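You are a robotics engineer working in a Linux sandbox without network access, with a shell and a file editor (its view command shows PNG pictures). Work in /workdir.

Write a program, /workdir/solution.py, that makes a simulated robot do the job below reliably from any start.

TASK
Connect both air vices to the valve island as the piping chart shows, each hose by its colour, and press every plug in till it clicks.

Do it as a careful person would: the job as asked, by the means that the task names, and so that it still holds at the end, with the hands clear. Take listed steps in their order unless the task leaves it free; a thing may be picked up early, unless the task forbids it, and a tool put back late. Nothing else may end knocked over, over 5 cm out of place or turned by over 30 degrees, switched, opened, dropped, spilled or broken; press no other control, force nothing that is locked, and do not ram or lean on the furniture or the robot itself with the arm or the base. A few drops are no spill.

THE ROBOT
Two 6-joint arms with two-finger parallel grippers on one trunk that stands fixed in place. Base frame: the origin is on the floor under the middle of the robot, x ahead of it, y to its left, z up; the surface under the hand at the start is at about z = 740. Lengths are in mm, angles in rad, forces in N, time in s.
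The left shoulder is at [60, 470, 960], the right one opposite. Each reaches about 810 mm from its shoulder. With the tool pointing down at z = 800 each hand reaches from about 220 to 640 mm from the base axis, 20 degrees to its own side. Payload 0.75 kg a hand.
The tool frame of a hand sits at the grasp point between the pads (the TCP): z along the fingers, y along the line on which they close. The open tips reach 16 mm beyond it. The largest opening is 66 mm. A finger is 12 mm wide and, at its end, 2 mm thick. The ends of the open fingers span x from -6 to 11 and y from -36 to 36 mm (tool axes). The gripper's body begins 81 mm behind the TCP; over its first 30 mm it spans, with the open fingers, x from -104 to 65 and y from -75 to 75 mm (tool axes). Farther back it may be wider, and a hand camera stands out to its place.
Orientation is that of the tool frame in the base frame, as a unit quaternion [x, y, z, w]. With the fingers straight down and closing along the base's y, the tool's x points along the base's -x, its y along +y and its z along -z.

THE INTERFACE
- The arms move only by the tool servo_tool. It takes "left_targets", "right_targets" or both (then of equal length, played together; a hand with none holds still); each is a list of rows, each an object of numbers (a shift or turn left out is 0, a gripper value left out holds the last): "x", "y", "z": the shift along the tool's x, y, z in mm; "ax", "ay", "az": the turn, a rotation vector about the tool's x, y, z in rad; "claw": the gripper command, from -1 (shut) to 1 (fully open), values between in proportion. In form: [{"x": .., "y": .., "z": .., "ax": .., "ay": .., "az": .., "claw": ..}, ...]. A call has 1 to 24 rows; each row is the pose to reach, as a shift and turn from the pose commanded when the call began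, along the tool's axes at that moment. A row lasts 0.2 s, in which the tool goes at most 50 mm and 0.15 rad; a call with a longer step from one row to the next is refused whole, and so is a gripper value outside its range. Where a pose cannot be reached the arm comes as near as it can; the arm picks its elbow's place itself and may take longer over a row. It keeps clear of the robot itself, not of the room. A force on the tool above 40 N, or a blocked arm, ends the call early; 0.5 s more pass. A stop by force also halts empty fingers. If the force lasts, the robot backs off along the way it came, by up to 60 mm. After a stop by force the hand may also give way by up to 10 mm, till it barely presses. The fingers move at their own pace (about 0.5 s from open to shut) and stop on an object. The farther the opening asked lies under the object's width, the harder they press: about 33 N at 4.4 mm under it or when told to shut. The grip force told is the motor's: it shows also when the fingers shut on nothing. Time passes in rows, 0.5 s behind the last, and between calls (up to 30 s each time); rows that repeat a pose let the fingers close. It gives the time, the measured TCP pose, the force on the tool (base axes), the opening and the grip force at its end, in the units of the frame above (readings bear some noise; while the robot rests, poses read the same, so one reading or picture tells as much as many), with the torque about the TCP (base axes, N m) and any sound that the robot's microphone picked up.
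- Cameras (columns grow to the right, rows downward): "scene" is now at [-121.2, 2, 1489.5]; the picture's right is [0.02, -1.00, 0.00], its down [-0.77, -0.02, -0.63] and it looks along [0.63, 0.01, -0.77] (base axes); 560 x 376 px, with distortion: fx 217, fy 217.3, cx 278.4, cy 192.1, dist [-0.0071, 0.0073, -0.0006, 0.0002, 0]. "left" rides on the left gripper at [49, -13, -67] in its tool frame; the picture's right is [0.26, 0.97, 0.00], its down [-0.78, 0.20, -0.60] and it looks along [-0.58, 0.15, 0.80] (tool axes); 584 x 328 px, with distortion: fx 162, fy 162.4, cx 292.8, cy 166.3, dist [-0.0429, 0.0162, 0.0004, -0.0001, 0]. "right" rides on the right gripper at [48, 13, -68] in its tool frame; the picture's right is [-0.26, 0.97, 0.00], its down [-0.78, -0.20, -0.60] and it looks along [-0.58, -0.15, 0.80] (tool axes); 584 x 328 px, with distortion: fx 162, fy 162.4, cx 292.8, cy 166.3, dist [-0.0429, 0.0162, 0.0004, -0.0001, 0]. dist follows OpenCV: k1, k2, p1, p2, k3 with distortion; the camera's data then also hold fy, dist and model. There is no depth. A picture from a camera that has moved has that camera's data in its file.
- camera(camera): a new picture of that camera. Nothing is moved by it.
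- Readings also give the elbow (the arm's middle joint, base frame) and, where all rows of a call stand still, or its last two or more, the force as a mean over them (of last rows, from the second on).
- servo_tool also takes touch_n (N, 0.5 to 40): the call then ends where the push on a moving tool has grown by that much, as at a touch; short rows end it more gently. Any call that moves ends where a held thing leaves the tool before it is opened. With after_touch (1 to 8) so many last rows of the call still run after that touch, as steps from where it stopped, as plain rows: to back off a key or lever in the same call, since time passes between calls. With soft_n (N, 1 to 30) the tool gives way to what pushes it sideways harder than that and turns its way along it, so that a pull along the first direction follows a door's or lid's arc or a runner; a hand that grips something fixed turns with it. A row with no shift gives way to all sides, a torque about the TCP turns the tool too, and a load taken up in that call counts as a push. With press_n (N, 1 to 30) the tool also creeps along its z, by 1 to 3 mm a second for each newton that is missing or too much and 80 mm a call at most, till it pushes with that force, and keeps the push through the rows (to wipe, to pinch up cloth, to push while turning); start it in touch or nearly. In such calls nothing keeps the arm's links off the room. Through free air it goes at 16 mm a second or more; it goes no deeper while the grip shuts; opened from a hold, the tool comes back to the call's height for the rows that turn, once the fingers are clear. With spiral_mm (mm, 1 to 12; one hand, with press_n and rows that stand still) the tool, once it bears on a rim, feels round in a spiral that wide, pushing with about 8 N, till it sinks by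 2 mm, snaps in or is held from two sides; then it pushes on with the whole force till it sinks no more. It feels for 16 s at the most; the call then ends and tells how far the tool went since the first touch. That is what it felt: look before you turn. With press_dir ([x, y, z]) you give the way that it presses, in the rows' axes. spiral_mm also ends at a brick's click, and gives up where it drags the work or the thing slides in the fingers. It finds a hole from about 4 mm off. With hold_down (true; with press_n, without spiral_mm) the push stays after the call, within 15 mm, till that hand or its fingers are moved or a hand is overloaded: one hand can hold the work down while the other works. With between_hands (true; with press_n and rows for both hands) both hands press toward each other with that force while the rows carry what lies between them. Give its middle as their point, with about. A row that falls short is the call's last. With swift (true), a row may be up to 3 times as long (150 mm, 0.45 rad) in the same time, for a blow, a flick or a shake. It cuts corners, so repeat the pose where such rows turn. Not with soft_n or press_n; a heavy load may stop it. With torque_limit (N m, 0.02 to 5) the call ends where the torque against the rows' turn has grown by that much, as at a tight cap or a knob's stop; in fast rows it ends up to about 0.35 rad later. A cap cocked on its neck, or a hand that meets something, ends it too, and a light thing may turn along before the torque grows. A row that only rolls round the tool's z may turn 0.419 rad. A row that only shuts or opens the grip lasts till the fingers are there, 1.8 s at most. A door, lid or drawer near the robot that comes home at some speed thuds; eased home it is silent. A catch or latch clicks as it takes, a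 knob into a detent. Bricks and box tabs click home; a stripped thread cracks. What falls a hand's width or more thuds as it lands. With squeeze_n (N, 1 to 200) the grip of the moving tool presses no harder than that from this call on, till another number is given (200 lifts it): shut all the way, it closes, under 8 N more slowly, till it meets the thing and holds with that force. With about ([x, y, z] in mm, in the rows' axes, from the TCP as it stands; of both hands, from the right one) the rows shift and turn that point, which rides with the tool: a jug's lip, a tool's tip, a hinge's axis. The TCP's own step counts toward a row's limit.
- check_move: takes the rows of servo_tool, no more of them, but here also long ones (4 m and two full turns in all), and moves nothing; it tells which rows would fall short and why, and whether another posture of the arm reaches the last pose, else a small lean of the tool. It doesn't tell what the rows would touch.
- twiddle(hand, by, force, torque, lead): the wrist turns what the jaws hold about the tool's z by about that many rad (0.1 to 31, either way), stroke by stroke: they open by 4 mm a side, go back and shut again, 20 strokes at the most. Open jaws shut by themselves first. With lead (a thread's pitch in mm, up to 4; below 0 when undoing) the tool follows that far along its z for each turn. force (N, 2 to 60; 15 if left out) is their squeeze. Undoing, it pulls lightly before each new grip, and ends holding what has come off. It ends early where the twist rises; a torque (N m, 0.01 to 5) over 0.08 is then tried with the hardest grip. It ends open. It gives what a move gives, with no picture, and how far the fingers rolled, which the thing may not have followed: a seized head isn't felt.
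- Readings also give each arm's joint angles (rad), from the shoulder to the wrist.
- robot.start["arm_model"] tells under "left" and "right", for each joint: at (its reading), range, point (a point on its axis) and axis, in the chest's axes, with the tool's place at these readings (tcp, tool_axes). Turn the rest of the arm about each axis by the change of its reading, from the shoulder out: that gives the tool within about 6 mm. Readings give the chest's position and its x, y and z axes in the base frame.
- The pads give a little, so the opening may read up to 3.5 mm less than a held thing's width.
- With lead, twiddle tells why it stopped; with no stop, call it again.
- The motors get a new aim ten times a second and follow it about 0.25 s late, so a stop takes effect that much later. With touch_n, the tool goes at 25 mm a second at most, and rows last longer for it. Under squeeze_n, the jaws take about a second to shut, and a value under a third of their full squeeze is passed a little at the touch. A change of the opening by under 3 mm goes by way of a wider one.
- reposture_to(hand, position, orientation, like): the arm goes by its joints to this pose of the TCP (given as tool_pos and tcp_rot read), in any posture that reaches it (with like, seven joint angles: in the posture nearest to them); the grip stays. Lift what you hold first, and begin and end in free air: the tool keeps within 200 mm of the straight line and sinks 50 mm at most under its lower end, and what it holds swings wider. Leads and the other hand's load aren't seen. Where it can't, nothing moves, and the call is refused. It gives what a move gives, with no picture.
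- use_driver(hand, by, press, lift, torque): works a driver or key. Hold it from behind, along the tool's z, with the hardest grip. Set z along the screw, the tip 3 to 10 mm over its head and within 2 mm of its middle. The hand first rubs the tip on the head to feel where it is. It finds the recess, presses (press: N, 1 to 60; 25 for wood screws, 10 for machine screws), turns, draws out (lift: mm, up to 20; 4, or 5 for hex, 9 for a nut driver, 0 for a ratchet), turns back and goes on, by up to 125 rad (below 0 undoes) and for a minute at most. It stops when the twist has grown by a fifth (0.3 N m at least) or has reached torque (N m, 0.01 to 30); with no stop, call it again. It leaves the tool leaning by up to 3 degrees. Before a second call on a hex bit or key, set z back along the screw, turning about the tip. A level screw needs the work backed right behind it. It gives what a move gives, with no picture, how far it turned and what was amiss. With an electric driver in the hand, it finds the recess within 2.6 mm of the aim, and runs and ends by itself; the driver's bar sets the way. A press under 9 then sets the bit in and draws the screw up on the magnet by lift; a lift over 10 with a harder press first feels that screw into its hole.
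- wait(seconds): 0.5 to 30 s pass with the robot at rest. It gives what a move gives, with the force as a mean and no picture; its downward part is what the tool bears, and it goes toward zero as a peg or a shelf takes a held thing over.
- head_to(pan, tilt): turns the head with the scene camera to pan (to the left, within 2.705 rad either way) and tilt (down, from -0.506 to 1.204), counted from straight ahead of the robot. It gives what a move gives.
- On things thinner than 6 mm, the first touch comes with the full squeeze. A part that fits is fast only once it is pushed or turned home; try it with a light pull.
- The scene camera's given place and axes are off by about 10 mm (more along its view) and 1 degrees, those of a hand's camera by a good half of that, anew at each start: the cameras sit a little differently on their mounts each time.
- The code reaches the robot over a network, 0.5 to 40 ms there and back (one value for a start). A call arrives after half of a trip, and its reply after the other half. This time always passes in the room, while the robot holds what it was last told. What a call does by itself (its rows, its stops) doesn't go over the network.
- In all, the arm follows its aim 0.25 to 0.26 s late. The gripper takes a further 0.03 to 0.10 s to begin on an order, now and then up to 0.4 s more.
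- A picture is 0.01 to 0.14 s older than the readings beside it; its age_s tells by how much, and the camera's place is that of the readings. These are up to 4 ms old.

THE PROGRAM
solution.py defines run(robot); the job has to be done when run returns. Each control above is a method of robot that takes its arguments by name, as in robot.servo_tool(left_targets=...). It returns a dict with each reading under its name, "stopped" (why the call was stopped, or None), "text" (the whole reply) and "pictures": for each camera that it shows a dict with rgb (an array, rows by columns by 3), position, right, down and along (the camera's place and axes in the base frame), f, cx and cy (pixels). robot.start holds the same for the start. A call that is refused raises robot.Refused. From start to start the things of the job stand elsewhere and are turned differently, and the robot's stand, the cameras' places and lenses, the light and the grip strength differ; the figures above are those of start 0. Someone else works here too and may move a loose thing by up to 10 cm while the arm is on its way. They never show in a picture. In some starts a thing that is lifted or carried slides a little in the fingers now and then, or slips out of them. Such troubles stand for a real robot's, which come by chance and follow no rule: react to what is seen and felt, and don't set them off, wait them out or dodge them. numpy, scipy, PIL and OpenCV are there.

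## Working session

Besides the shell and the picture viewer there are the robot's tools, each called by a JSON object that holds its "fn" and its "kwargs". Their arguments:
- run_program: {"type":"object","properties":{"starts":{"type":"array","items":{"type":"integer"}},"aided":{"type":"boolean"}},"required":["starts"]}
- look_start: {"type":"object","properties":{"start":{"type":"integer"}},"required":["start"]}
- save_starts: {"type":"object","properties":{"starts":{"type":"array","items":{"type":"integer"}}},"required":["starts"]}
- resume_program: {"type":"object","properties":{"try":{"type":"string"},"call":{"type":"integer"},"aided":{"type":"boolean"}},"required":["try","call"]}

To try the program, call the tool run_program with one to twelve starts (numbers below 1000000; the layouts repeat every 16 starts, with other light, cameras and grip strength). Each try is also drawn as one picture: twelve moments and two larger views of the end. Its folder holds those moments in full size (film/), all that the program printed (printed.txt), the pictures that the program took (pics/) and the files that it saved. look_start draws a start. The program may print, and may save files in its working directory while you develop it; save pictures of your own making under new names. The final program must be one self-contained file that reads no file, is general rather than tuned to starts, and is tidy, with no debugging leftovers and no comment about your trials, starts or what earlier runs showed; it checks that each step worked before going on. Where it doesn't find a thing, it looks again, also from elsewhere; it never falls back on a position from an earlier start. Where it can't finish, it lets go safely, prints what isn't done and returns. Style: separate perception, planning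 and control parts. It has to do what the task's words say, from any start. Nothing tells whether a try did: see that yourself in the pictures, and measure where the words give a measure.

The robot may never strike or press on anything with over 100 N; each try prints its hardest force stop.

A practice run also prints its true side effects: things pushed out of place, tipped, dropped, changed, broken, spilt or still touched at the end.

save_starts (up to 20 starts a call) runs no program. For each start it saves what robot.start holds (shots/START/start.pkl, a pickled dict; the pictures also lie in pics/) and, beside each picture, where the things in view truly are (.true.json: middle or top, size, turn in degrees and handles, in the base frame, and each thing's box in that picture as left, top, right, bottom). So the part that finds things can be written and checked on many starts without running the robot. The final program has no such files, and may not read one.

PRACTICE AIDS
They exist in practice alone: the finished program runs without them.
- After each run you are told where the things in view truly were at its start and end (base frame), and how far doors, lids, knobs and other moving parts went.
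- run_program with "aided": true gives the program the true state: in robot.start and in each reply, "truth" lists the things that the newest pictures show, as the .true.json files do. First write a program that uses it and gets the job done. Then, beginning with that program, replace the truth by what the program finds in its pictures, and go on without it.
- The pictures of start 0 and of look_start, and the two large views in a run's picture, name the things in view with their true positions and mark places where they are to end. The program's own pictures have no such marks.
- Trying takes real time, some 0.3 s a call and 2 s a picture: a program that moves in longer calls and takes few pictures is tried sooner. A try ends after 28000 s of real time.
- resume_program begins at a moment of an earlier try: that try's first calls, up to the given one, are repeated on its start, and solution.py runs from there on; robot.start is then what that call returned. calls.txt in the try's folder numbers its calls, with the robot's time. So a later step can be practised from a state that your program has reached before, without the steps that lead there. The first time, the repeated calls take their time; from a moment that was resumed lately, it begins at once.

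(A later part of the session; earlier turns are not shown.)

{"fn": "run_program", "kwargs": {"starts": [1,2], "aided": true}}

```text
start 1: the program ran to its end; ended at 1003 s after 557 calls; force stops 0; side effects: none; picture: runs/013_start1/film.png
truly, at the start (base frame, mm): blue air hose middle [285.0, 138.0, 744.0]; blue hose plug middle [309.0, 349.0, 748.0], turned -155.0 degrees; blue hose plug middle [261.0, -74.0, 748.0], turned -133.0 degrees; yellow air hose middle [320.0, -74.0, 744.0]; yellow hose plug middle [296.0, 138.0, 748.0], turned 144.0 degrees; yellow hose plug middle [347.0, -285.0, 748.0], turned 146.0 degrees; blue air hose middle [345.0, 14.0, 746.0]; blue hose plug middle [368.0, 226.0, 748.0], turned 20.0 degrees; blue hose plug middle [299.0, -193.0, 749.0], turned -107.0 degrees; yellow air hose middle [404.0, -52.0, 744.0]; yellow hose plug middle [385.0, 160.0, 748.0], turned -145.0 degrees; yellow hose plug middle [423.0, -265.0, 748.0], turned -143.0 degrees; piping chart middle [763.0, 48.0, 873.0], turned -92.0 degrees
truly, at the end (base frame, mm): blue air hose middle [502.0, 136.0, 934.0]; blue hose plug middle [510.0, 216.0, 836.0], turned -26.0 degrees; blue hose plug middle [510.0, 89.0, 815.0], turned 90.0 degrees; yellow air hose middle [509.0, -166.0, 929.0]; yellow hose plug middle [509.0, -67.0, 814.0], turned 14.0 degrees; yellow hose plug middle [510.0, -274.0, 835.0], turned -117.0 degrees; blue air hose middle [512.0, -100.0, 931.0]; blue hose plug middle [509.0, -15.0, 814.0], turned 90.0 degrees; blue hose plug middle [510.0, -195.0, 836.0], turned -177.0 degrees; yellow air hose middle [516.0, 161.0, 920.0]; yellow hose plug middle [510.0, 295.0, 835.0], turned -57.0 degrees; yellow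 hose plug middle [510.0, 37.0, 814.0], turned -149.0 degrees
reach 11.0 heading 0 cost 2.3
[464 p137 t837] aim [365.05 -15.79 756.66] tilt 53 ax [-0.59  0.53 -0.61] true[360. -16. 756.] tilt 51 match 0.90
[468 p138 t842] aim [364.81 -15.5  757.52] tilt 53 ax [-0.59  0.53 -0.61] true[360. -16. 756.] tilt 51 match 0.92
[471 p138 t849] down err(tool) [ 0.18 -0.63  0.9 ] dz -1.0 reach 11.0 lean 35 w 33.7
[472 p138 t850] shut held [3.84 0.   9.69] lean 34.8 y 0.00 w 16.3
Setback: the right arm was stopped: stopped in row 2 (right hand): the held thing left the tool; the commanded pose is now the measured one
[498 p147 t878] look b0.60 CLAMP 1 A1 | b0.67 A2 CLAMP 2 | y0.77 OPEN 2 [358 -20 757]53 | y0.54 B1 OPEN 1
[498 p147 t878] step yellow [358. -20. 757.] -> B2 left lean 35 side [-0.52  0.33  0.79] w 34.0 reach 11.0 heading -15 cost 3.5
[500 p148 t887] aim [358.34 -20.22 756.7 ] tilt 52 ax [-0.6   0.52 -0.61] true[354. -21. 756.] tilt 50 match 0.87
[503 p149 t891] aim [358.04 -19.6  757.91] tilt 52 ax [-0.59  0.52 -0.61] true[354. -21. 756.] tilt 50 match 0.91
[508 p149 t901] down err(tool) [-0.45  0.04 -0.31] dz 0.3 reach 11.0 lean 35 w 33.7
[509 p149 t903] shut held [ 4.65 -0.   10.26] lean 34.7 y -0.00 w 15.2
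[514 p150 t913] hold held [ 4.65  0.2  10.04] lean 34.2 y 0.01 world [514.85 -67.59 858.14] tilt 1 true[512. -69. 859.] tilt 2 match 0.85 w 14.8
[516 p151 t915] hold held [4.73 0.2  9.94] lean 34.4 y 0.01 world [516.21 -67.44 842.92] tilt 1 true[514. -69. 843.] tilt 3 match 0.84 w 14.8
[516 p151 t915] mouth shift [-0.02  0.53 -0.05] at [515.7  -67.18 800.95]
[520 p151 t924] over tip-mouth(fwd,left,up) [ 0.73 -1.1   7.44] tilt 0 w 14.8
[521 p151 t942] felt tip-mouth(fwd,left,up) [4.67 0.52 0.39] tilt 2 w 14.8 F [13.4, -19.6, 4.6] click False the left tool went since the first touch: [2.6, 1.1, -0.2]
[523 p152 t943] hold held [ 5.21 -0.23 10.05] lean 33.9 y 0.02 world [512.17 -61.08 824.03] tilt 3 true[510. -62. 825.] tilt 1 match 0.86 w 14.8
[527 p152 t951] over tip-mouth(fwd,left,up) [-0.74 -0.47  4.35] tilt 0 w 14.8
[528 p152 t967] felt tip-mouth(fwd,left,up) [-4.3  -0.2  -6.51] tilt 2 w 14.8 F [-2.0, 5.3, 0.0] click False the left tool went since the first touch: [-6.4, 3.7, -6.5] stopped in row 4 (left hand): it sank and bears again, or is held from two 
    call 532 servo_tool ['heard: snap']
[532 p152 t972] pressed tip-mouth(fwd,left,up) [ -4.52   0.06 -11.  ] tilt 2 w 14.8 F [7.4, -7.6, 22.8] click True 
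[535 p152 t977] left w 30.0
[557 p161 t1003] look b0.59 A1 CLAMP 1 | y0.56 B1 OPEN 1 | y0.69 OPEN 2 B2

start 2: the program ran to its end; ended at 1008 s after 571 calls; force stops 0; side effects: none; picture: runs/013_start2/film.png
truly, at the start (base frame, mm): blue air hose middle [246.0, -37.0, 744.0]; blue hose plug middle [261.0, 175.0, 748.0], turned -152.0 degrees; blue hose plug middle [230.0, -250.0, 748.0], turned -130.0 degrees; yellow air hose middle [332.0, -3.0, 744.0]; yellow hose plug middle [321.0, 210.0, 748.0], turned 167.0 degrees; yellow hose plug middle [321.0, -214.0, 748.0], turned 42.0 degrees; blue air hose middle [334.0, 68.0, 748.0]; blue hose plug middle [350.0, 278.0, 748.0], turned 1.0 degrees; blue hose plug middle [272.0, -135.0, 749.0], turned 160.0 degrees; yellow air hose middle [401.0, 32.0, 744.0]; yellow hose plug middle [408.0, 245.0, 748.0], turned -151.0 degrees; yellow hose plug middle [395.0, -181.0, 748.0], turned -150.0 degrees; piping chart middle [714.0, -28.0, 873.0], turned -86.0 degrees
truly, at the end (base frame, mm): blue air hose middle [473.0, -11.0, 863.0]; blue hose plug middle [388.0, 132.0, 753.0], turned -144.0 degrees; blue hose plug middle [511.0, -145.0, 836.0], turned 0.0 degrees; yellow air hose middle [535.0, -93.0, 901.0]; yellow hose plug middle [512.0, 62.0, 799.0], turned -71.0 degrees; yellow hose plug middle [510.0, -225.0, 835.0], turned -121.0 degrees; blue air hose middle [445.0, 53.0, 769.0]; blue hose plug middle [277.0, 178.0, 748.0], turned 55.0 degrees; blue hose plug middle [581.0, -96.0, 753.0], turned -162.0 degrees; yellow air hose middle [535.0, 208.0, 894.0]; yellow hose plug middle [510.0, 345.0, 836.0], turned -47.0 degrees; yellow hose plug middle [531.0, 39.0, 797.0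], turned -132.0 degrees
5 side [-0.55 -0.46  0.7 ] w 26.0 reach 6.8 heading 0 cost 9.6
[424 p118 t785] aim [447.79 155.01 752.86] tilt 83 ax [ 0.67 -0.73 -0.12] true[454. 151. 753.] tilt 63 match 0.58
Setback: the plug is not where it was seen
[448 p127 t810] look b0.61 [568 -94 761]73 [394 275 748]90 | b0.30 CLAMP 2 [447 153 754]87 | y0.33 OPEN 1 [529  49 797]83
[448 p127 t810] step blue [447. 153. 754.] -> [377.  97. 748.] left lean 35 side [-0.54 -0.47  0.7 ] w 26.0 reach 7.1 heading 0 cost 10.5
[450 p128 t823] aim [447.86 154.9  752.76] tilt 84 ax [ 0.68 -0.73 -0.11] true[454. 151. 753.] tilt 63 match 0.58
Setback: the plug is not where it was seen
[474 p137 t848] look b0.60 [569 -94 759]72 [394 275 748]90 | b0.30 CLAMP 2 [447 153 754]87
[474 p137 t848] step blue [447. 153. 754.] -> [377.  97. 748.] left lean 35 side [-0.54 -0.46  0.7 ] w 26.0 reach 7.0 heading 0 cost 11.7
[476 p138 t861] aim [448.01 155.03 753.03] tilt 83 ax [ 0.68 -0.73 -0.11] true[454. 151. 753.] tilt 63 match 0.58
Setback: the plug is not where it was seen
[500 p147 t886] look b0.61 [572 -94 756]63 [394 275 748]90 | b0.31 CLAMP 2 [447 153 754]88 | y0.39 OPEN 2 [506  68 800]78
[500 p147 t886] step blue [447. 153. 754.] -> [377.  97. 748.] left lean 35 side [-0.55 -0.45  0.7 ] w 26.0 reach 7.1 heading 0 cost 14.4
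[502 p148 t899] aim [448.53 155.17 752.59] tilt 84 ax [ 0.68 -0.73 -0.1 ] true[454. 151. 753.] tilt 63 match 0.58
Setback: the plug is not where it was seen
[526 p157 t925] look b0.61 [568 -93 761]73 [394 274 748]90 | b0.31 CLAMP 2 [446 153 755]88
[526 p157 t925] step blue [446. 153. 755.] -> [377.  97. 748.] left lean 35 side [-0.55 -0.45  0.7 ] w 26.0 reach 8.2 heading 0 cost 13.6
[528 p158 t937] aim [448.   154.93 752.9 ] tilt 83 ax [ 0.68 -0.73 -0.12] true[454. 151. 753.] tilt 63 match 0.58
Setback: the plug is not where it was seen
[552 p167 t963] look b0.61 [568 -94 760]71 [395 274 748]90 | b0.30 CLAMP 2 [447 153 748]90 | y0.31 OPEN 1 [528  51 796]75 | y0.21 OPEN 2 [505  66 801]78
[552 p167 t963] step blue [447. 153. 748.] -> [377.  97. 748.] left lean 35 side [-0.34 -0.26  0.9 ] w 26.0 reach 3.9 heading 0 cost 23.3
[555 p168 t979] aim [446.94 153.75 753.88] tilt 89 ax [ 0.61 -0.8  -0.01] true[454. 151. 753.] tilt 63 match 0.76
[558 p169 t982] aim [444.3  152.41 755.16] tilt 88 ax [ 0.53 -0.84  0.04] true[454. 151. 753.] tilt 63 match 0.80
[562 p169 t990] down err(tool) [-1.04  0.09  1.92] dz -1.6 reach 8.6 lean 35 w 25.5
[563 p169 t992] shut held [ 3.12 -0.   10.17] lean 34.8 y -0.00 w 14.8
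```

```bash
cd /workdir; grep -v -E "^\[.*\] (left|mouth)" runs/013_start1/printed.txt | cut -c1-215 | head -120
```

```text
[73 p33 t93] look b0.73 [266 -73 748]90 [314 349 748]90 | b0.73 [373 225 748]90 [ 304 -192  748]90 | y0.71 [302 138 748]90 [ 352 -284  748]90 | y0.71 [390 159 748]90 [ 427 -264  748]90
[73 p33 t93] step blue [ 304. -192.  748.] -> CLAMP 2 right lean 35 side [-0.01  0.    1.  ] w 34.0 reach 7.9 heading 0 cost 2.4
[75 p34 t110] aim [ 304.45 -192.38  749.75] tilt 88 ax [-0.29 -0.95 -0.04] true[ 299. -193.  749.] tilt 86 match 0.84
[79 p35 t116] aim [ 304.25 -192.04  750.83] tilt 88 ax [-0.3  -0.95 -0.04] true[ 299. -193.  749.] tilt 86 match 0.85
[84 p35 t126] down err(tool) [-1.57 -0.49  1.79] dz -2.4 reach 7.9 lean 35 w 34.0
[85 p35 t128] shut held [ 3.15  0.   11.28] lean 35.0 y -0.00 w 17.0
[91 p36 t141] hold held [ 3.75  1.08 11.6 ] lean 35.1 y -0.01 world [ 516.36 -193.81  880.22] tilt 1 true[ 512. -196.  880.] tilt 3 match 0.85 w 17.0
[93 p37 t144] hold held [ 4.01  1.03 11.48] lean 35.2 y -0.02 world [ 515.7  -195.56  861.55] tilt 1 true[ 512. -197.  862.] tilt 2 match 0.82 w 17.0
[97 p37 t152] over tip-mouth(fwd,left,up) [ 1.08 -0.21  6.41] tilt 0 w 17.0
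[98 p37 t170] felt tip-mouth(fwd,left,up) [ 6.82  6.69 -0.04] tilt 2 w 17.0 F [6.0, 13.1, 9.7] click False the right tool went since the first touch: [4.0, 6.4, -0.2]
[100 p38 t171] hold held [ 3.77  1.13 11.05] lean 35.7 y -0.02 world [ 513.06 -209.94  844.  ] tilt 3 true[ 509. -212.  844.] tilt 1 match 0.80 w 17.0
[102 p38 t175] over tip-mouth(fwd,left,up) [-0.04 -0.43  5.51] tilt 0 w 17.0
[103 p38 t186] felt tip-mouth(fwd,left,up) [-3.61  1.   -5.62] tilt 2 w 17.0 F [-2.8, -1.3, -0.6] click False the right tool went since the first touch: [-4.9, -0.3, -6.4] stopped in row 4 (right hand): it sank and 
    call 107 servo_tool ['heard: snap']
[107 p38 t190] pressed tip-mouth(fwd,left,up) [ -4.     0.51 -10.6 ] tilt 1 w 17.0 F [11.0, 4.9, 21.9] click True 
[132 p47 t219] look b0.76 CLAMP 2 [383  65 756]49 | b0.72 [266 -73 748]90 [315 349 748]90 | y0.77 [301 138 748]90 [ 352 -284  748]90 | y0.39 [ 427 -264  748]90 [390 159 748]90
[132 p47 t219] step blue [383.  65. 756.] -> A2 left lean 35 side [-0.58  0.37  0.73] w 34.0 reach 11.0 heading 0 cost 3.8
[134 p48 t230] aim [383.27  64.7  756.1 ] tilt 49 ax [-0.44  0.62 -0.65] true[379.  65. 756.] tilt 51 match 0.82
[138 p49 t238] aim [382.91  65.54 757.48] tilt 50 ax [-0.42  0.64 -0.64] true[379.  65. 756.] tilt 51 match 0.85
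[143 p49 t248] down err(tool) [ 0.32 -0.04  0.5 ] dz -0.5 reach 11.0 lean 35 w 34.0
[144 p49 t249] shut held [ 3.47 -0.    9.89] lean 34.8 y 0.00 w 15.2
[149 p50 t260] hold held [ 3.85  0.44 10.08] lean 34.0 y 0.01 world [516.01 -16.12 859.71] tilt 1 true[513. -17. 860.] tilt 2 match 0.85 w 14.8
[151 p51 t262] hold held [3.87 0.37 9.95] lean 34.0 y 0.02 world [515.59 -16.48 837.08] tilt 0 true[513. -17. 838.] tilt 2 match 0.82 w 14.8
[153 p51 t266] over tip-mouth(fwd,left,up) [-0.68  0.12  6.  ] tilt 0 w 14.8
[154 p51 t275] felt tip-mouth(fwd,left,up) [-3.21  0.1  -6.67] tilt 3 w 14.8 F [-1.8, 1.3, 1.5] click False the left tool went since the first touch: [-5.6, 1.8, -7.2] stopped in row 4 (left hand): it sank and bears
    call 157 servo_tool ['heard: snap']
[157 p51 t279] pressed tip-mouth(fwd,left,up) [ -3.2    0.25 -10.8 ] tilt 3 w 14.8 F [6.2, -6.5, 17.7] click True 
[182 p60 t309] look b0.74 [314 349 748]90 [266 -73 748]90 | b0.69 A2 CLAMP 2 | y0.78 [301 138 748]90 [ 352 -284  748]90 | y0.71 [390 159 748]90 [ 427 -264  748]90
[182 p60 t309] step yellow [390. 159. 748.] -> OPEN 1 left lean 35 side [-0.01 -0.    1.  ] w 34.0 reach 7.9 heading -55 cost 2.2
[184 p61 t325] aim [390.08 159.23 748.46] tilt 86 ax [-0.12  0.99  0.07] true[385. 160. 748.] tilt 90 match 0.89
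[188 p62 t332] aim [390.19 159.48 749.02] tilt 87 ax [-0.11  0.99  0.06] true[385. 160. 748.] tilt 90 match 0.87
[192 p62 t340] down err(tool) [-0.64  0.01  1.94] dz -2.0 reach 7.9 lean 35 w 33.7
[193 p62 t341] shut held [ 2.43 -0.   10.77] lean 35.0 y 0.00 w 17.0
[199 p63 t355] hold held [ 2.58 -0.57 10.65] lean 34.1 y 0.02 world [514.56 293.26 882.8 ] tilt 1 true[509. 292. 884.] tilt 1 match 0.83 w 17.0
[202 p64 t360] hold held [ 2.73 -0.4  10.56] lean 34.0 y 0.02 world [516.94 296.51 860.53] tilt 0 true[512. 295. 861.] tilt 1 match 0.85 w 17.0
[206 p64 t368] over tip-mouth(fwd,left,up) [ 0.46 -0.2   6.12] tilt 0 w 17.0
    call 207 servo_tool ['heard: snap']
[207 p64 t380] felt tip-mouth(fwd,left,up) [ -0.12  -0.39 -11.85] tilt 1 w 17.0 F [-0.4, 0.4, 0.2] click True the left tool went since the first touch: [-0.1, 0.2, -7.9] stopped in row 4 (left hand): it sank and bea
[207 p64 t380] pressed tip-mouth(fwd,left,up) [ -0.12  -0.39 -11.85] tilt 1 w 17.0 F [-0.4, 0.4, 0.2] click True the left tool went since the first touch: [-0.1, 0.2, -7.9] stopped in row 4 (left hand): it sank and 
[232 p73 t408] look b0.72 [266 -73 748]90 [314 349 748]90 | b0.70 A2 CLAMP 2 | y0.78 [ 352 -284  748]90 [301 138 748]90 | y0.61 [426  53 756]52 OPEN 1
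[232 p73 t408] step yellow [426.  53. 756.] -> B1 left lean 35 side [-0.59 -0.2   0.78] w 34.0 reach 11.0 heading 0 cost 1.0
[234 p74 t420] aim [425.3   53.36 756.53] tilt 52 ax [-0.75 -0.25 -0.62] true[420.  53. 756.] tilt 51 match 0.73
[238 p75 t428] aim [424.09  53.54 758.59] tilt 52 ax [-0.75 -0.25 -0.61] true[420.  53. 756.] tilt 51 match 0.85
[242 p75 t436] down err(tool) [ 0.03  0.58 -0.41] dz 0.4 reach 11.0 lean 35 w 34.0
[243 p75 t438] shut held [ 3.74  0.   10.33] lean 34.9 y 0.00 w 14.8
[247 p76 t446] hold held [ 4.19 -0.05 10.52] lean 33.0 y 0.02 world [518.29  36.77 858.22] tilt 2 true[517.  36. 858.] tilt 4 match 0.81 w 14.8
[249 p77 t448] hold held [ 4.23 -0.02 10.46] lean 32.7 y 0.02 world [516.75  34.88 841.72] tilt 0 true[516.  35. 842.] tilt 2 match 0.81 w 14.8
[253 p77 t456] over tip-mouth(fwd,left,up) [0.09 0.4  6.76] tilt 0 w 14.8
[254 p77 t470] felt tip-mouth(fwd,left,up) [-4.   -0.01 -7.07] tilt 3 w 14.8 F [-5.2, 6.3, 0.9] click False the left tool went since the first touch: [-7.1, 1.6, -7.8] stopped in row 4 (left hand): it sank and bears
    call 256 servo_tool ['heard: snap']
[256 p77 t472] pressed tip-mouth(fwd,left,up) [ -4.02  -0.01 -10.8 ] tilt 3 w 14.8 F [8.1, -10.4, 11.6] click True 
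[281 p86 t502] look b0.73 [266 -73 748]90 [315 349 748]90 | b0.71 A2 CLAMP 2 | y0.78 [301 138 748]90 [ 352 -284  748]90 | y0.59 B1 OPEN 1
[281 p86 t502] step yellow [ 352. -284.  748.] -> OPEN 2 right lean 35 side [-0.01 -0.    1.  ] w 34.0 reach 7.9 heading 55 cost 2.3
[283 p87 t515] aim [ 351.91 -284.25  748.96] tilt 88 ax [ 0.12 -0.99  0.04] true[ 347. -285.  748.] tilt 90 match 0.87
[286 p88 t519] aim [ 351.67 -283.87  750.14] tilt 88 ax [ 0.12 -0.99  0.04] true[ 347. -285.  748.] tilt 90 match 0.89
[291 p88 t530] down err(tool) [-1.33 -1.07  2.91] dz -3.1 reach 7.9 lean 35 w 34.0
[292 p88 t531] shut held [ 3.17  0.   10.12] lean 34.9 y -0.00 w 17.0
Setback: the right arm was stopped: stopped in row 2 (right hand): the held thing left the tool; the commanded pose is now the measured one
[318 p97 t559] look b0.73 [314 349 748]90 [266 -73 748]90 | b0.70 A2 CLAMP 2 | y0.77 [302 127 748]90 [ 352 -295  748]90 | y0.62 B1 OPEN 1
[318 p97 t559] step blue [314. 349. 748.] -> CLAMP 1 left lean 35 side [-0.01  0.    1.  ] w 34.0 reach 7.9 heading 0 cost 2.7
[320 p98 t573] aim [314.7  349.16 747.64] tilt 88 ax [ 0.1   0.99 -0.03] true[309. 349. 748.] tilt 90 match 0.88
[323 p99 t577] aim [314.69 349.09 748.79] tilt 89 ax [ 0.11  0.99 -0.01] true[309. 349. 748.] tilt 90 match 0.89
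[327 p99 t585] down err(tool) [-1.45  0.07  3.04] dz -3.3 reach 7.9 lean 35 w 33.7
[328 p99 t586] shut held [ 3.43 -0.   10.08] lean 35.1 y 0.00 w 17.0
[334 p100 t601] hold held [ 4.07  0.81 10.08] lean 34.3 y 0.03 world [515.99 217.76 880.71] tilt 2 true[510. 217. 882.] tilt 4 match 0.84 w 14.8
[336 p101 t603] hold held [4.25 0.92 9.93] lean 34.2 y 0.04 world [517.07 214.64 862.03] tilt 0 true[511. 213. 863.] tilt 4 match 0.84 w 14.8
[338 p101 t607] over tip-mouth(fwd,left,up) [-0.18  0.27  6.11] tilt 0 w 14.8
    call 339 servo_tool ['heard: snap']
[339 p101 t622] felt tip-mouth(fwd,left,up) [ -0.75   1.57 -12.14] tilt 2 w 14.8 F [-2.1, 1.1, 1.3] click True the left tool went since the first touch: [-2.2, -0.3, -6.4] stopped in row 4 (left hand): it sank and b
[339 p101 t622] pressed tip-mouth(fwd,left,up) [ -0.75   1.57 -12.14] tilt 2 w 14.8 F [-2.1, 1.1, 1.3] click True the left tool went since the first touch: [-2.2, -0.3, -6.4] stopped in row 4 (left hand): it sank an
[364 p110 t650] look b0.75 CLAMP 1 [315 -12 757]52 | b0.68 A2 CLAMP 2 | y0.71 [302 127 748]90 [ 352 -295  748]90 | y0.59 B1 OPEN 1
[364 p110 t650] step blue [315. -12. 757.] -> A1 left lean 35 side [-0.58 -0.26  0.77] w 34.0 reach 11.0 heading 0 cost 3.0
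[366 p111 t662] aim [314.68 -11.65 757.01] tilt 52 ax [-0.59 -0.52 -0.62] true[310. -12. 756.] tilt 53 match 0.81
[369 p112 t665] aim [314.16 -12.01 758.39] tilt 52 ax [-0.59 -0.52 -0.62] true[310. -12. 756.] tilt 53 match 0.81
[371 p112 t669] down err(tool) [-0.91 -0.85 -0.48] dz 0.7 reach 11.0 lean 35 w 33.7
[372 p112 t671] shut held [ 4.18  0.   10.79] lean 34.7 y -0.00 w 15.9
[376 p113 t679] hold held [ 7.07  0.42 12.08] lean 37.7 y 0.03 world [513.68  88.91 856.67] tilt 3 true[509.  88. 857.] tilt 2 match 0.82 w 14.8
[378 p114 t681] hold held [ 7.3   0.37 11.86] lean 39.2 y 0.04 world [515.    88.06 839.27] tilt 2 true[511.  87. 840.] tilt 5 match 0.83 w 14.8
[382 p114 t689] over tip-mouth(fwd,left,up) [ 0.57 -0.2   5.75] tilt 0 w 14.8
    call 383 servo_tool ['heard: snap']
[383 p114 t701] felt tip-mouth(fwd,left,up) [ -2.15   1.06 -10.55] tilt 2 w 14.8 F [-0.3, 0.5, -0.7] click True the left tool went since the first touch: [-3.7, 0.8, -8.5] stopped in row 4 (left hand): it sank and b
[383 p114 t701] pressed tip-mouth(fwd,left,up) [ -2.15   1.06 -10.55] tilt 2 w 14.8 F [-0.3, 0.5, -0.7] click True the left tool went since the first touch: [-3.7, 0.8, -8.5] stopped in row 4 (left hand): it sank an
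[408 p123 t730] look b0.59 CLAMP 1 A1 | b0.71 A2 CLAMP 2 | y0.77 [302 127 748]90 [ 352 -295  748]90 | y0.54 B1 OPEN 1
[408 p123 t730] step yellow [ 352. -295.  748.] -> OPEN 2 right lean 35 side [-0.01 -0.    1.  ] w 34.0 reach 7.9 heading 55 cost 3.8
[410 p124 t740] aim [ 352.04 -295.26  749.46] tilt 88 ax [ 0.12 -0.99  0.04] true[ 348. -296.  748.] tilt 90 match 0.88
[413 p125 t744] aim [ 352.04 -294.98  750.47] tilt 88 ax [ 0.12 -0.99  0.03] true[ 348. -296.  748.] tilt 90 match 0.89
[418 p125 t754] down err(tool) [-2.31  0.35  2.57] dz -3.4 reach 7.9 lean 35 w 34.0
[419 p125 t756] shut held [ 4.76  0.   10.77] lean 34.8 y -0.00 w 17.0
[425 p126 t770] hold held [ 4.49  0.66 10.29] lean 35.0 y -0.00 world [ 514.69 -274.85  881.28] tilt 0 true[ 511. -274.  880.] tilt 1 match 0.85 w 17.0
[427 p127 t772] hold held [4.64 0.83 9.97] lean 34.6 y -0.01 world [ 517.26 -274.98  863.49] tilt 1 true[ 514. -274.  863.] tilt 1 match 0.84 w 17.0
[431 p127 t780] over tip-mouth(fwd,left,up) [-0.11 -0.71  6.58] tilt 0 w 17.0
[432 p127 t794] felt tip-mouth(fwd,left,up) [ 2.54  1.61 -5.21] tilt 2 w 17.0 F [-0.5, 0.1, 1.1] click False the right tool went since the first touch: [-1.8, 3.3, -6.3] stopped in row 4 (right hand): it sank and be
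    call 437 servo_tool ['heard: snap']
[437 p127 t800] pressed tip-mouth(fwd,left,up) [ -1.29   0.72 -12.81] tilt 2 w 16.6 F [8.1, 0.9, 25.5] click True 
[462 p136 t828] look b0.60 A1 CLAMP 1 | b0.66 A2 CLAMP 2 | y0.77 [365 -16 757]53 OPEN 2
[462 p136 t828] step yellow [365. -16. 757.] -> B2 right lean 35 side [-0.56  0.26  0.78] w 34.0 reach 11.0 heading 0 cost 2.3
[464 p137 t837] aim [365.05 -15.79 756.66] tilt 53 ax [-0.59  0.53 -0.61] true[360. -16. 756.] tilt 51 match 0.90
[468 p138 t842] aim [364.81 -15.5  757.52] tilt 53 ax [-0.59  0.53 -0.61] true[360. -16. 756.] tilt 51 match 0.92
[471 p138 t849] down err(tool) [ 0.18 -0.63  0.9 ] dz -1.0 reach 11.0 lean 35 w 33.7
[472 p138 t850] shut held [3.84 0.   9.69] lean 34.8 y 0.00 w 16.3
Setback: the right arm was stopped: stopped in row 2 (right hand): the held thing left the tool; the commanded pose is now the measured one
[498 p147 t878] look b0.60 CLAMP 1 A1 | b0.67 A2 CLAMP 2 | y0.77 OPEN 2 [358 -20 757]53 | y0.54 B1 OPEN 1
[498 p147 t878] step yellow [358. -20. 757.] -> B2 left lean 35 side [-0.52  0.33  0.79] w 34.0 reach 11.0 heading -15 cost 3.5
[500 p148 t887] aim [358.34 -20.22 756.7 ] tilt 52 ax [-0.6   0.52 -0.61] true[354. -21. 756.] tilt 50 match 0.87
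[503 p149 t891] aim [358.04 -19.6  757.91] tilt 52 ax [-0.59  0.52 -0.61] true[354. -21. 756.] tilt 50 match 0.91
[508 p149 t901] down err(tool) [-0.45  0.04 -0.31] dz 0.3 reach 11.0 lean 35 w 33.7
[509 p149 t903] shut held [ 4.65 -0.   10.26] lean 34.7 y -0.00 w 15.2
[514 p150 t913] hold held [ 4.65  0.2  10.04] lean 34.2 y 0.01 world [514.85 -67.59 858.14] tilt 1 true[512. -69. 859.] tilt 2 match 0.85 w 14.8
[516 p151 t915] hold held [4.73 0.2  9.94] lean 34.4 y 0.01 world [516.21 -67.44 842.92] tilt 1 true[514. -69. 843.] tilt 3 match 0.84 w 14.8
[520 p151 t924] over tip-mouth(fwd,left,up) [ 0.73 -1.1   7.44] tilt 0 w 14.8
[521 p151 t942] felt tip-mouth(fwd,left,up) [4.67 0.52 0.39] tilt 2 w 14.8 F [13.4, -19.6, 4.6] click False the left tool went since the first touch: [2.6, 1.1, -0.2]
[523 p152 t943] hold held [ 5.21 -0.23 10.05] lean 33.9 y 0.02 world [512.17 -61.08 824.03] tilt 3 true[510. -62. 825.] tilt 1 match 0.86 w 14.8
[527 p152 t951] over tip-mouth(fwd,left,up) [-0.74 -0.47  4.35] tilt 0 w 14.8
[528 p152 t967] felt tip-mouth(fwd,left,up) [-4.3  -0.2  -6.51] tilt 2 w 14.8 F [-2.0, 5.3, 0.0] click False the left tool went since the first touch: [-6.4, 3.7, -6.5] stopped in row 4 (left hand): it sank and bear
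    call 532 servo_tool ['heard: snap']
[532 p152 t972] pressed tip-mouth(fwd,left,up) [ -4.52   0.06 -11.  ] tilt 2 w 14.8 F [7.4, -7.6, 22.8] click True 
[557 p161 t1003] look b0.59 A1 CLAMP 1 | y0.56 B1 OPEN 1 | y0.69 OPEN 2 B2
```

View /workdir/runs/013_start1/film.png

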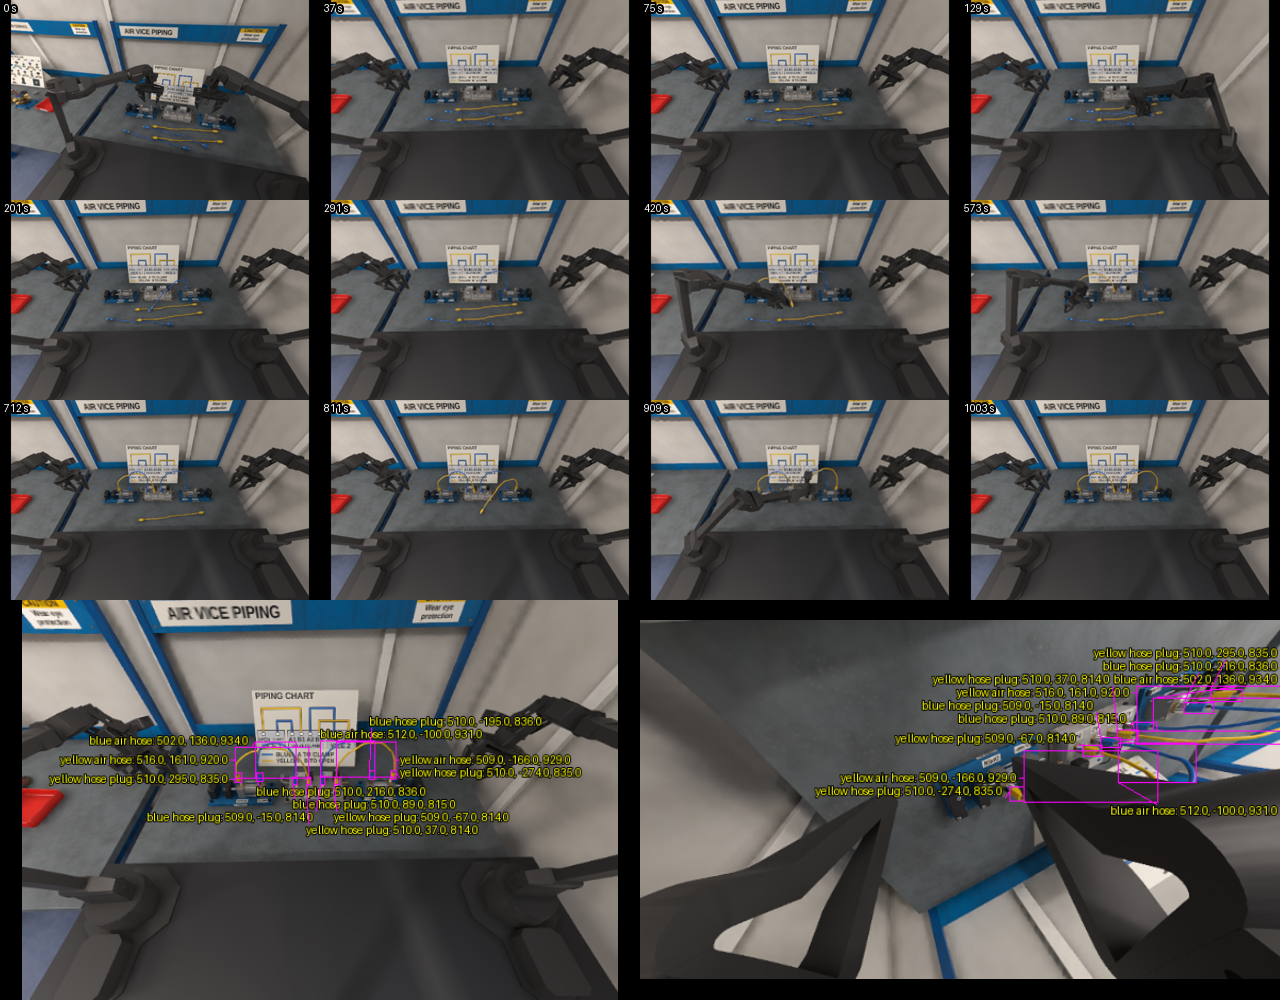

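```bash
cd /workdir; grep -v -E "^\[.*\] (left|down)" runs/013_start2/printed.txt | cut -c1-235 | head -75; tail -12 runs/013_start2/printed.txt | cut -c1-235
```

```text
[73 p33 t91] look b0.78 [342 283 748]90 [ 270 -131  748]90 | b0.77 [ 230 -247  748]90 [254 178 748]90 | y0.73 [314 214 748]90 [ 320 -210  748]90 | y0.72 [ 393 -175  748]90 [400 250 748]90
[73 p33 t91] step yellow [400. 250. 748.] -> OPEN 1 left lean 35 side [-0.01 -0.    1.  ] w 34.0 reach 7.9 heading -45 cost 2.3
[75 p34 t108] aim [399.84 250.43 748.6 ] tilt 86 ax [-0.02  1.    0.07] true[408. 245. 748.] tilt 90 match 0.88
[79 p35 t114] aim [399.99 250.49 749.09] tilt 86 ax [-0.01  1.    0.06] true[408. 245. 748.] tilt 90 match 0.88
[84 p35 t124] shut held [ 2.45 -0.   10.03] lean 35.1 y 0.00 w 17.1
[90 p36 t137] hold held [ 2.8  -1.19 10.12] lean 34.8 y 0.01 world [499.3  352.62 881.59] tilt 0 true[509. 343. 882.] tilt 1 match 0.83 w 17.1
[92 p37 t139] hold held [ 2.87 -1.34  9.93] lean 34.6 y 0.01 world [503.25 353.53 860.1 ] tilt 0 true[513. 344. 861.] tilt 0 match 0.84 w 17.1
[92 p37 t139] mouth shift [ 0.2   0.28 -0.13] at [502.09 353.48 822.87]
[96 p37 t147] over tip-mouth(fwd,left,up) [-2.18 -0.46  4.62] tilt 0 w 17.1
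    call 97 servo_tool ['heard: snap']
[97 p37 t156] felt tip-mouth(fwd,left,up) [ -1.48  -1.11 -10.79] tilt 2 w 17.1 F [-1.9, 1.3, 3.2] click True the left tool went since the first touch: [0.3, 0.6, -5.8] stopped in row 4 (left hand): it sank and bears again, or is held f
[97 p37 t156] pressed tip-mouth(fwd,left,up) [ -1.48  -1.11 -10.79] tilt 2 w 17.1 F [-1.9, 1.3, 3.2] click True the left tool went since the first touch: [0.3, 0.6, -5.8] stopped in row 4 (left hand): it sank and bears again, or is hel
[122 p46 t182] look b0.79 [ 270 -131  748]90 [342 282 748]90 | b0.76 [ 231 -248  748]90 [255 178 748]90 | y0.74 [314 213 748]90 [ 320 -210  748]90 | y0.71 [411 101 757]47 OPEN 1
[122 p46 t182] step yellow [411. 101. 757.] -> B1 left lean 35 side [-0.64 -0.25  0.72] w 34.0 reach 11.0 heading 10 cost 1.5
[124 p47 t194] aim [410.45 101.19 758.23] tilt 47 ax [-0.64 -0.35 -0.68] true[416.  96. 757.] tilt 47 match 0.77
[127 p48 t198] aim [409.82 100.99 759.94] tilt 47 ax [-0.64 -0.35 -0.68] true[416.  96. 757.] tilt 47 match 0.77
[133 p48 t209] shut held [ 4.34  0.   10.07] lean 34.8 y 0.00 w 17.1
[137 p49 t216] hold held [ 3.88 -1.15 10.  ] lean 38.0 y -0.02 world [508.42  92.73 857.68] tilt 4 true[518.  87. 858.] tilt 3 match 0.85 w 17.1
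[139 p50 t218] hold held [ 3.58 -1.4  10.04] lean 38.2 y -0.02 world [504.13  92.84 840.07] tilt 0 true[518.  88. 839.] tilt 0 match 0.82 w 14.8
[139 p50 t218] mouth shift [-1.37  0.5  -0.41] at [504.35  93.89 800.59]
[141 p50 t222] over tip-mouth(fwd,left,up) [-0.43 -0.02  5.91] tilt 0 w 14.8
[142 p50 t236] felt tip-mouth(fwd,left,up) [ 14.53   8.1  -18.22] tilt 1 w 14.8 F [-2.7, 3.5, 0.8] click False the left tool went since the first touch: [11.9, 10.1, -20.1] stopped in row 4 (left hand): it sank and bears again, or is h
[147 p50 t241] pressed tip-mouth(fwd,left,up) [ 14.77   7.7  -19.41] tilt 1 w 14.8 F [4.4, -8.1, 32.1] click False 
[149 p51 t243] hold held [ 2.4  -1.39  9.34] lean 35.7 y 0.02 world [500.93 100.01 833.29] tilt 5 true[514.  95. 833.] tilt 8 match 0.84 w 14.8
[153 p51 t251] over tip-mouth(fwd,left,up) [-0.37  0.39  6.93] tilt 0 w 14.8
[154 p51 t265] felt tip-mouth(fwd,left,up) [ 13.67  10.63 -16.72] tilt 1 w 14.8 F [-1.2, 2.6, -0.3] click False the left tool went since the first touch: [11.5, 11.9, -18.1] stopped in row 4 (left hand): it sank and bears again, or is 
[159 p51 t271] pressed tip-mouth(fwd,left,up) [ 13.77  10.02 -18.02] tilt 1 w 14.8 F [2.8, -3.1, 32.3] click False 
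[161 p52 t272] hold held [ 0.91 -1.43  8.51] lean 33.7 y 0.05 world [500.81  98.15 831.45] tilt 5 true[514.  93. 831.] tilt 8 match 0.82 w 14.8
[165 p52 t280] over tip-mouth(fwd,left,up) [-0.95  1.5   5.69] tilt 0 w 14.8
[166 p52 t293] felt tip-mouth(fwd,left,up) [ 13.62   6.51 -15.22] tilt 1 w 14.8 F [-1.1, 3.2, 0.2] click False the left tool went since the first touch: [11.0, 9.4, -16.5] stopped in row 4 (left hand): it sank and bears again, or is he
[171 p52 t298] pressed tip-mouth(fwd,left,up) [ 13.74   5.94 -16.53] tilt 2 w 14.8 F [0.3, 4.0, 31.4] click False 
[173 p53 t300] hold held [-1.11 -2.03  7.26] lean 32.3 y 0.06 world [501.28  97.92 833.6 ] tilt 3 true[515.  94. 833.] tilt 5 match 0.83 w 14.8
Setback: the plug did not click home
[197 p62 t326] look b0.78 [342 283 748]90 [ 270 -131  748]90 | b0.77 [ 231 -248  748]90 [255 179 748]90 | y0.74 [ 320 -210  748]90 [313 214 748]90 | y0.63 [527  48 798]58 OPEN 1
[197 p62 t326] step yellow [ 320. -210.  748.] -> OPEN 2 right lean 35 side [-0.01  0.    1.  ] w 34.0 reach 7.9 heading 60 cost 2.3
[199 p63 t342] aim [ 321.   -210.24  747.97] tilt 90 ax [-0.14 -0.99  0.  ] true[ 321. -214.  748.] tilt 90 match 0.83
[203 p64 t348] aim [ 320.81 -209.9   749.3 ] tilt 90 ax [-0.14 -0.99  0.  ] true[ 321. -214.  748.] tilt 90 match 0.88
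[209 p64 t359] shut held [ 4.38  0.   10.6 ] lean 35.0 y 0.00 w 17.1
[215 p65 t373] hold held [ 4.13  1.32 10.17] lean 34.7 y 0.00 world [ 510.13 -216.94  880.41] tilt 0 true[ 512. -223.  881.] tilt 1 match 0.86 w 17.1
[218 p66 t377] hold held [ 4.36  1.28 10.  ] lean 34.4 y 0.00 world [ 508.55 -221.33  859.3 ] tilt 1 true[ 510. -227.  860.] tilt 1 match 0.85 w 17.1
[218 p66 t377] mouth shift [-0.76  0.22 -0.12] at [ 509.55 -218.36  822.88]
[222 p66 t385] over tip-mouth(fwd,left,up) [-0.77 -0.4   6.01] tilt 0 w 17.1
    call 223 servo_tool ['heard: snap']
[223 p66 t398] felt tip-mouth(fwd,left,up) [ -0.33   0.82 -11.62] tilt 2 w 17.1 F [-0.5, -0.7, 0.5] click True the right tool went since the first touch: [-0.2, -0.2, -7.7] stopped in row 4 (right hand): it sank and bears again, or is 
[223 p66 t398] pressed tip-mouth(fwd,left,up) [ -0.33   0.82 -11.62] tilt 2 w 17.1 F [-0.5, -0.7, 0.5] click True the right tool went since the first touch: [-0.2, -0.2, -7.7] stopped in row 4 (right hand): it sank and bears again, or 
[248 p75 t424] look b0.79 [378 213 748]90 [ 272 -190  748]90 | b0.77 [255 178 748]90 [ 230 -248  748]90 | y0.75 [339   3 753]62 OPEN 2 | y0.63 [527  49 799]59 OPEN 1
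[248 p75 t424] step yellow [339.   3. 753.] -> B2 left lean 25 side [-0.52  0.06  0.85] w 34.0 reach 11.0 heading -15 cost 3.4
[250 p76 t437] aim [339.32   3.36 752.98] tilt 62 ax [-0.71  0.53 -0.47] true[344.  -2. 753.] tilt 62 match 0.85
[254 p77 t444] aim [338.69   3.84 754.57] tilt 62 ax [-0.71  0.52 -0.47] true[344.  -2. 753.] tilt 62 match 0.83
[258 p77 t452] shut held [ 1.09 -0.    5.57] lean 25.6 y -0.00 w 15.1
[263 p78 t462] hold held [ 3.13 -0.72  6.57] lean 26.8 y 0.00 world [507.3  -10.63 857.05] tilt 2 true[516. -19. 859.] tilt 3 match 0.82 w 14.8
[266 p79 t466] hold held [ 3.08 -0.76  6.52] lean 27.9 y 0.01 world [506.94 -11.32 838.46] tilt 1 true[516. -20. 840.] tilt 2 match 0.84 w 14.8
[266 p79 t466] mouth shift [-1.3   1.3  -1.04] at [505.95  -9.64 799.96]
[269 p79 t472] over tip-mouth(fwd,left,up) [-0.08 -0.05  5.95] tilt 0 w 14.8
[270 p79 t489] felt tip-mouth(fwd,left,up) [-3.86 -5.23 -0.67] tilt 3 w 14.8 F [-9.6, 3.2, 13.8] click False the left tool went since the first touch: [-7.0, -0.4, -0.6]
[272 p80 t490] hold held [ 3.21 -0.7   6.55] lean 28.0 y 0.01 world [501.31  -8.39 820.96] tilt 2 true[511. -17. 823.] tilt 2 match 0.83 w 14.8
[276 p80 t498] over tip-mouth(fwd,left,up) [0.67 0.26 7.38] tilt 0 w 14.8
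[277 p80 t512] felt tip-mouth(fwd,left,up) [ 9.9   3.49 -9.63] tilt 1 w 14.8 F [-1.9, 4.4, 1.6] click False the left tool went since the first touch: [8.2, 3.4, -12.2] stopped in row 4 (left hand): it sank and bears again, or is held f
[282 p80 t518] pressed tip-mouth(fwd,left,up) [ 10.37   3.18 -11.66] tilt 1 w 14.8 F [8.3, -12.3, 27.3] click False 
[284 p81 t519] hold held [ 4.41 -0.65  7.13] lean 28.4 y 0.01 world [504.88  -7.56 829.75] tilt 1 true[514. -16. 831.] tilt 4 match 0.84 w 14.8
[288 p81 t527] over tip-mouth(fwd,left,up) [-0.85  0.    4.43] tilt 0 w 14.8
[289 p81 t545] felt tip-mouth(fwd,left,up) [ -4.98 -10.64  -0.6 ] tilt 4 w 14.8 F [0.9, -12.8, 12.2] click False the left tool went since the first touch: [-10.9, -3.1, -1.0]
[291 p82 t546] hold held [ 4.28 -0.4   7.22] lean 25.9 y 0.02 world [500.31  -3.84 823.41] tilt 5 true[509. -13. 825.] tilt 9 match 0.84 w 14.8
Setback: the plug did not click home
[315 p91 t573] look b0.78 [ 230 -247  748]90 [254 178 748]90 | b0.64 [408 268 748]90 [ 577 -105  755]70 | y0.65 OPEN 2 [506  68 800]41 | y0.63 [525  49 800]60 OPEN 1
[315 p91 t573] step blue [254. 178. 748.] -> A2 left lean 25 side [ 0.16 -0.01  0.99] w 34.0 reach 6.4 heading 0 cost 6.2
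[317 p92 t587] aim [255.4  179.31 748.25] tilt 89 ax [0.04 1.   0.01] true[261. 175. 748.] tilt 90 match 0.86
[321 p93 t593] aim [255.74 179.54 750.46] tilt 88 ax [0.05 1.   0.03] true[261. 175. 748.] tilt 90 match 0.89
[327 p93 t604] shut held [ 2.3   0.   11.59] lean 25.1 y -0.00 w 16.8
[333 p94 t619] hold held [ 3.18 -0.29 12.11] lean 24.5 y 0.02 world [507.17  41.17 857.97] tilt 2 true[517.  34. 860.] tilt 2 match 0.88 w 14.8
[335 p95 t621] hold held [ 2.95 -0.45 12.11] lean 24.4 y 0.03 world [505.13  40.03 839.15] tilt 0 true[515.  32. 841.] tilt 1 match 0.88 w 14.8
[335 p95 t621] mouth shift [-0.96  0.97 -0.6 ] at [505.52  42.2  800.4 ]
[339 p95 t628] over tip-mouth(fwd,left,up) [-0.61  3.12  4.25] tilt 0 w 14.8
[340 p95 t646] felt tip-mouth(fwd,left,up) [-1.33 -0.86 -4.4 ] tilt 2 w 14.8 F [-0.4, 3.0, 12.6] click False the left tool went since the first touch: [-2.5, 0.3, -3.9]
[345 p95 t652] pressed tip-mouth(fwd,left,up) [-16.05   0.85 -34.75] tilt 1 w 11.6 F [0.3, -7.9, 30.6] click False 
[502 p148 t899] aim [448.53 155.17 752.59] tilt 84 ax [ 0.68 -0.73 -0.1 ] true[454. 151. 753.] tilt 63 match 0.58
Setback: the plug is not where it was seen
[526 p157 t925] look b0.61 [568 -93 761]73 [394 274 748]90 | b0.31 CLAMP 2 [446 153 755]88
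[526 p157 t925] step blue [446. 153. 755.] -> [377.  97. 748.] left lean 35 side [-0.55 -0.45  0.7 ] w 26.0 reach 8.2 heading 0 cost 13.6
[528 p158 t937] aim [448.   154.93 752.9 ] tilt 83 ax [ 0.68 -0.73 -0.12] true[454. 151. 753.] tilt 63 match 0.58
Setback: the plug is not where it was seen
[552 p167 t963] look b0.61 [568 -94 760]71 [395 274 748]90 | b0.30 CLAMP 2 [447 153 748]90 | y0.31 OPEN 1 [528  51 796]75 | y0.21 OPEN 2 [505  66 801]78
[552 p167 t963] step blue [447. 153. 748.] -> [377.  97. 748.] left lean 35 side [-0.34 -0.26  0.9 ] w 26.0 reach 3.9 heading 0 cost 23.3
[555 p168 t979] aim [446.94 153.75 753.88] tilt 89 ax [ 0.61 -0.8  -0.01] true[454. 151. 753.] tilt 63 match 0.76
[558 p169 t982] aim [444.3  152.41 755.16] tilt 88 ax [ 0.53 -0.84  0.04] true[454. 151. 753.] tilt 63 match 0.80
[562 p169 t990] down err(tool) [-1.04  0.09  1.92] dz -1.6 reach 8.6 lean 35 w 25.5
[563 p169 t992] shut held [ 3.12 -0.   10.17] lean 34.8 y -0.00 w 14.8
```

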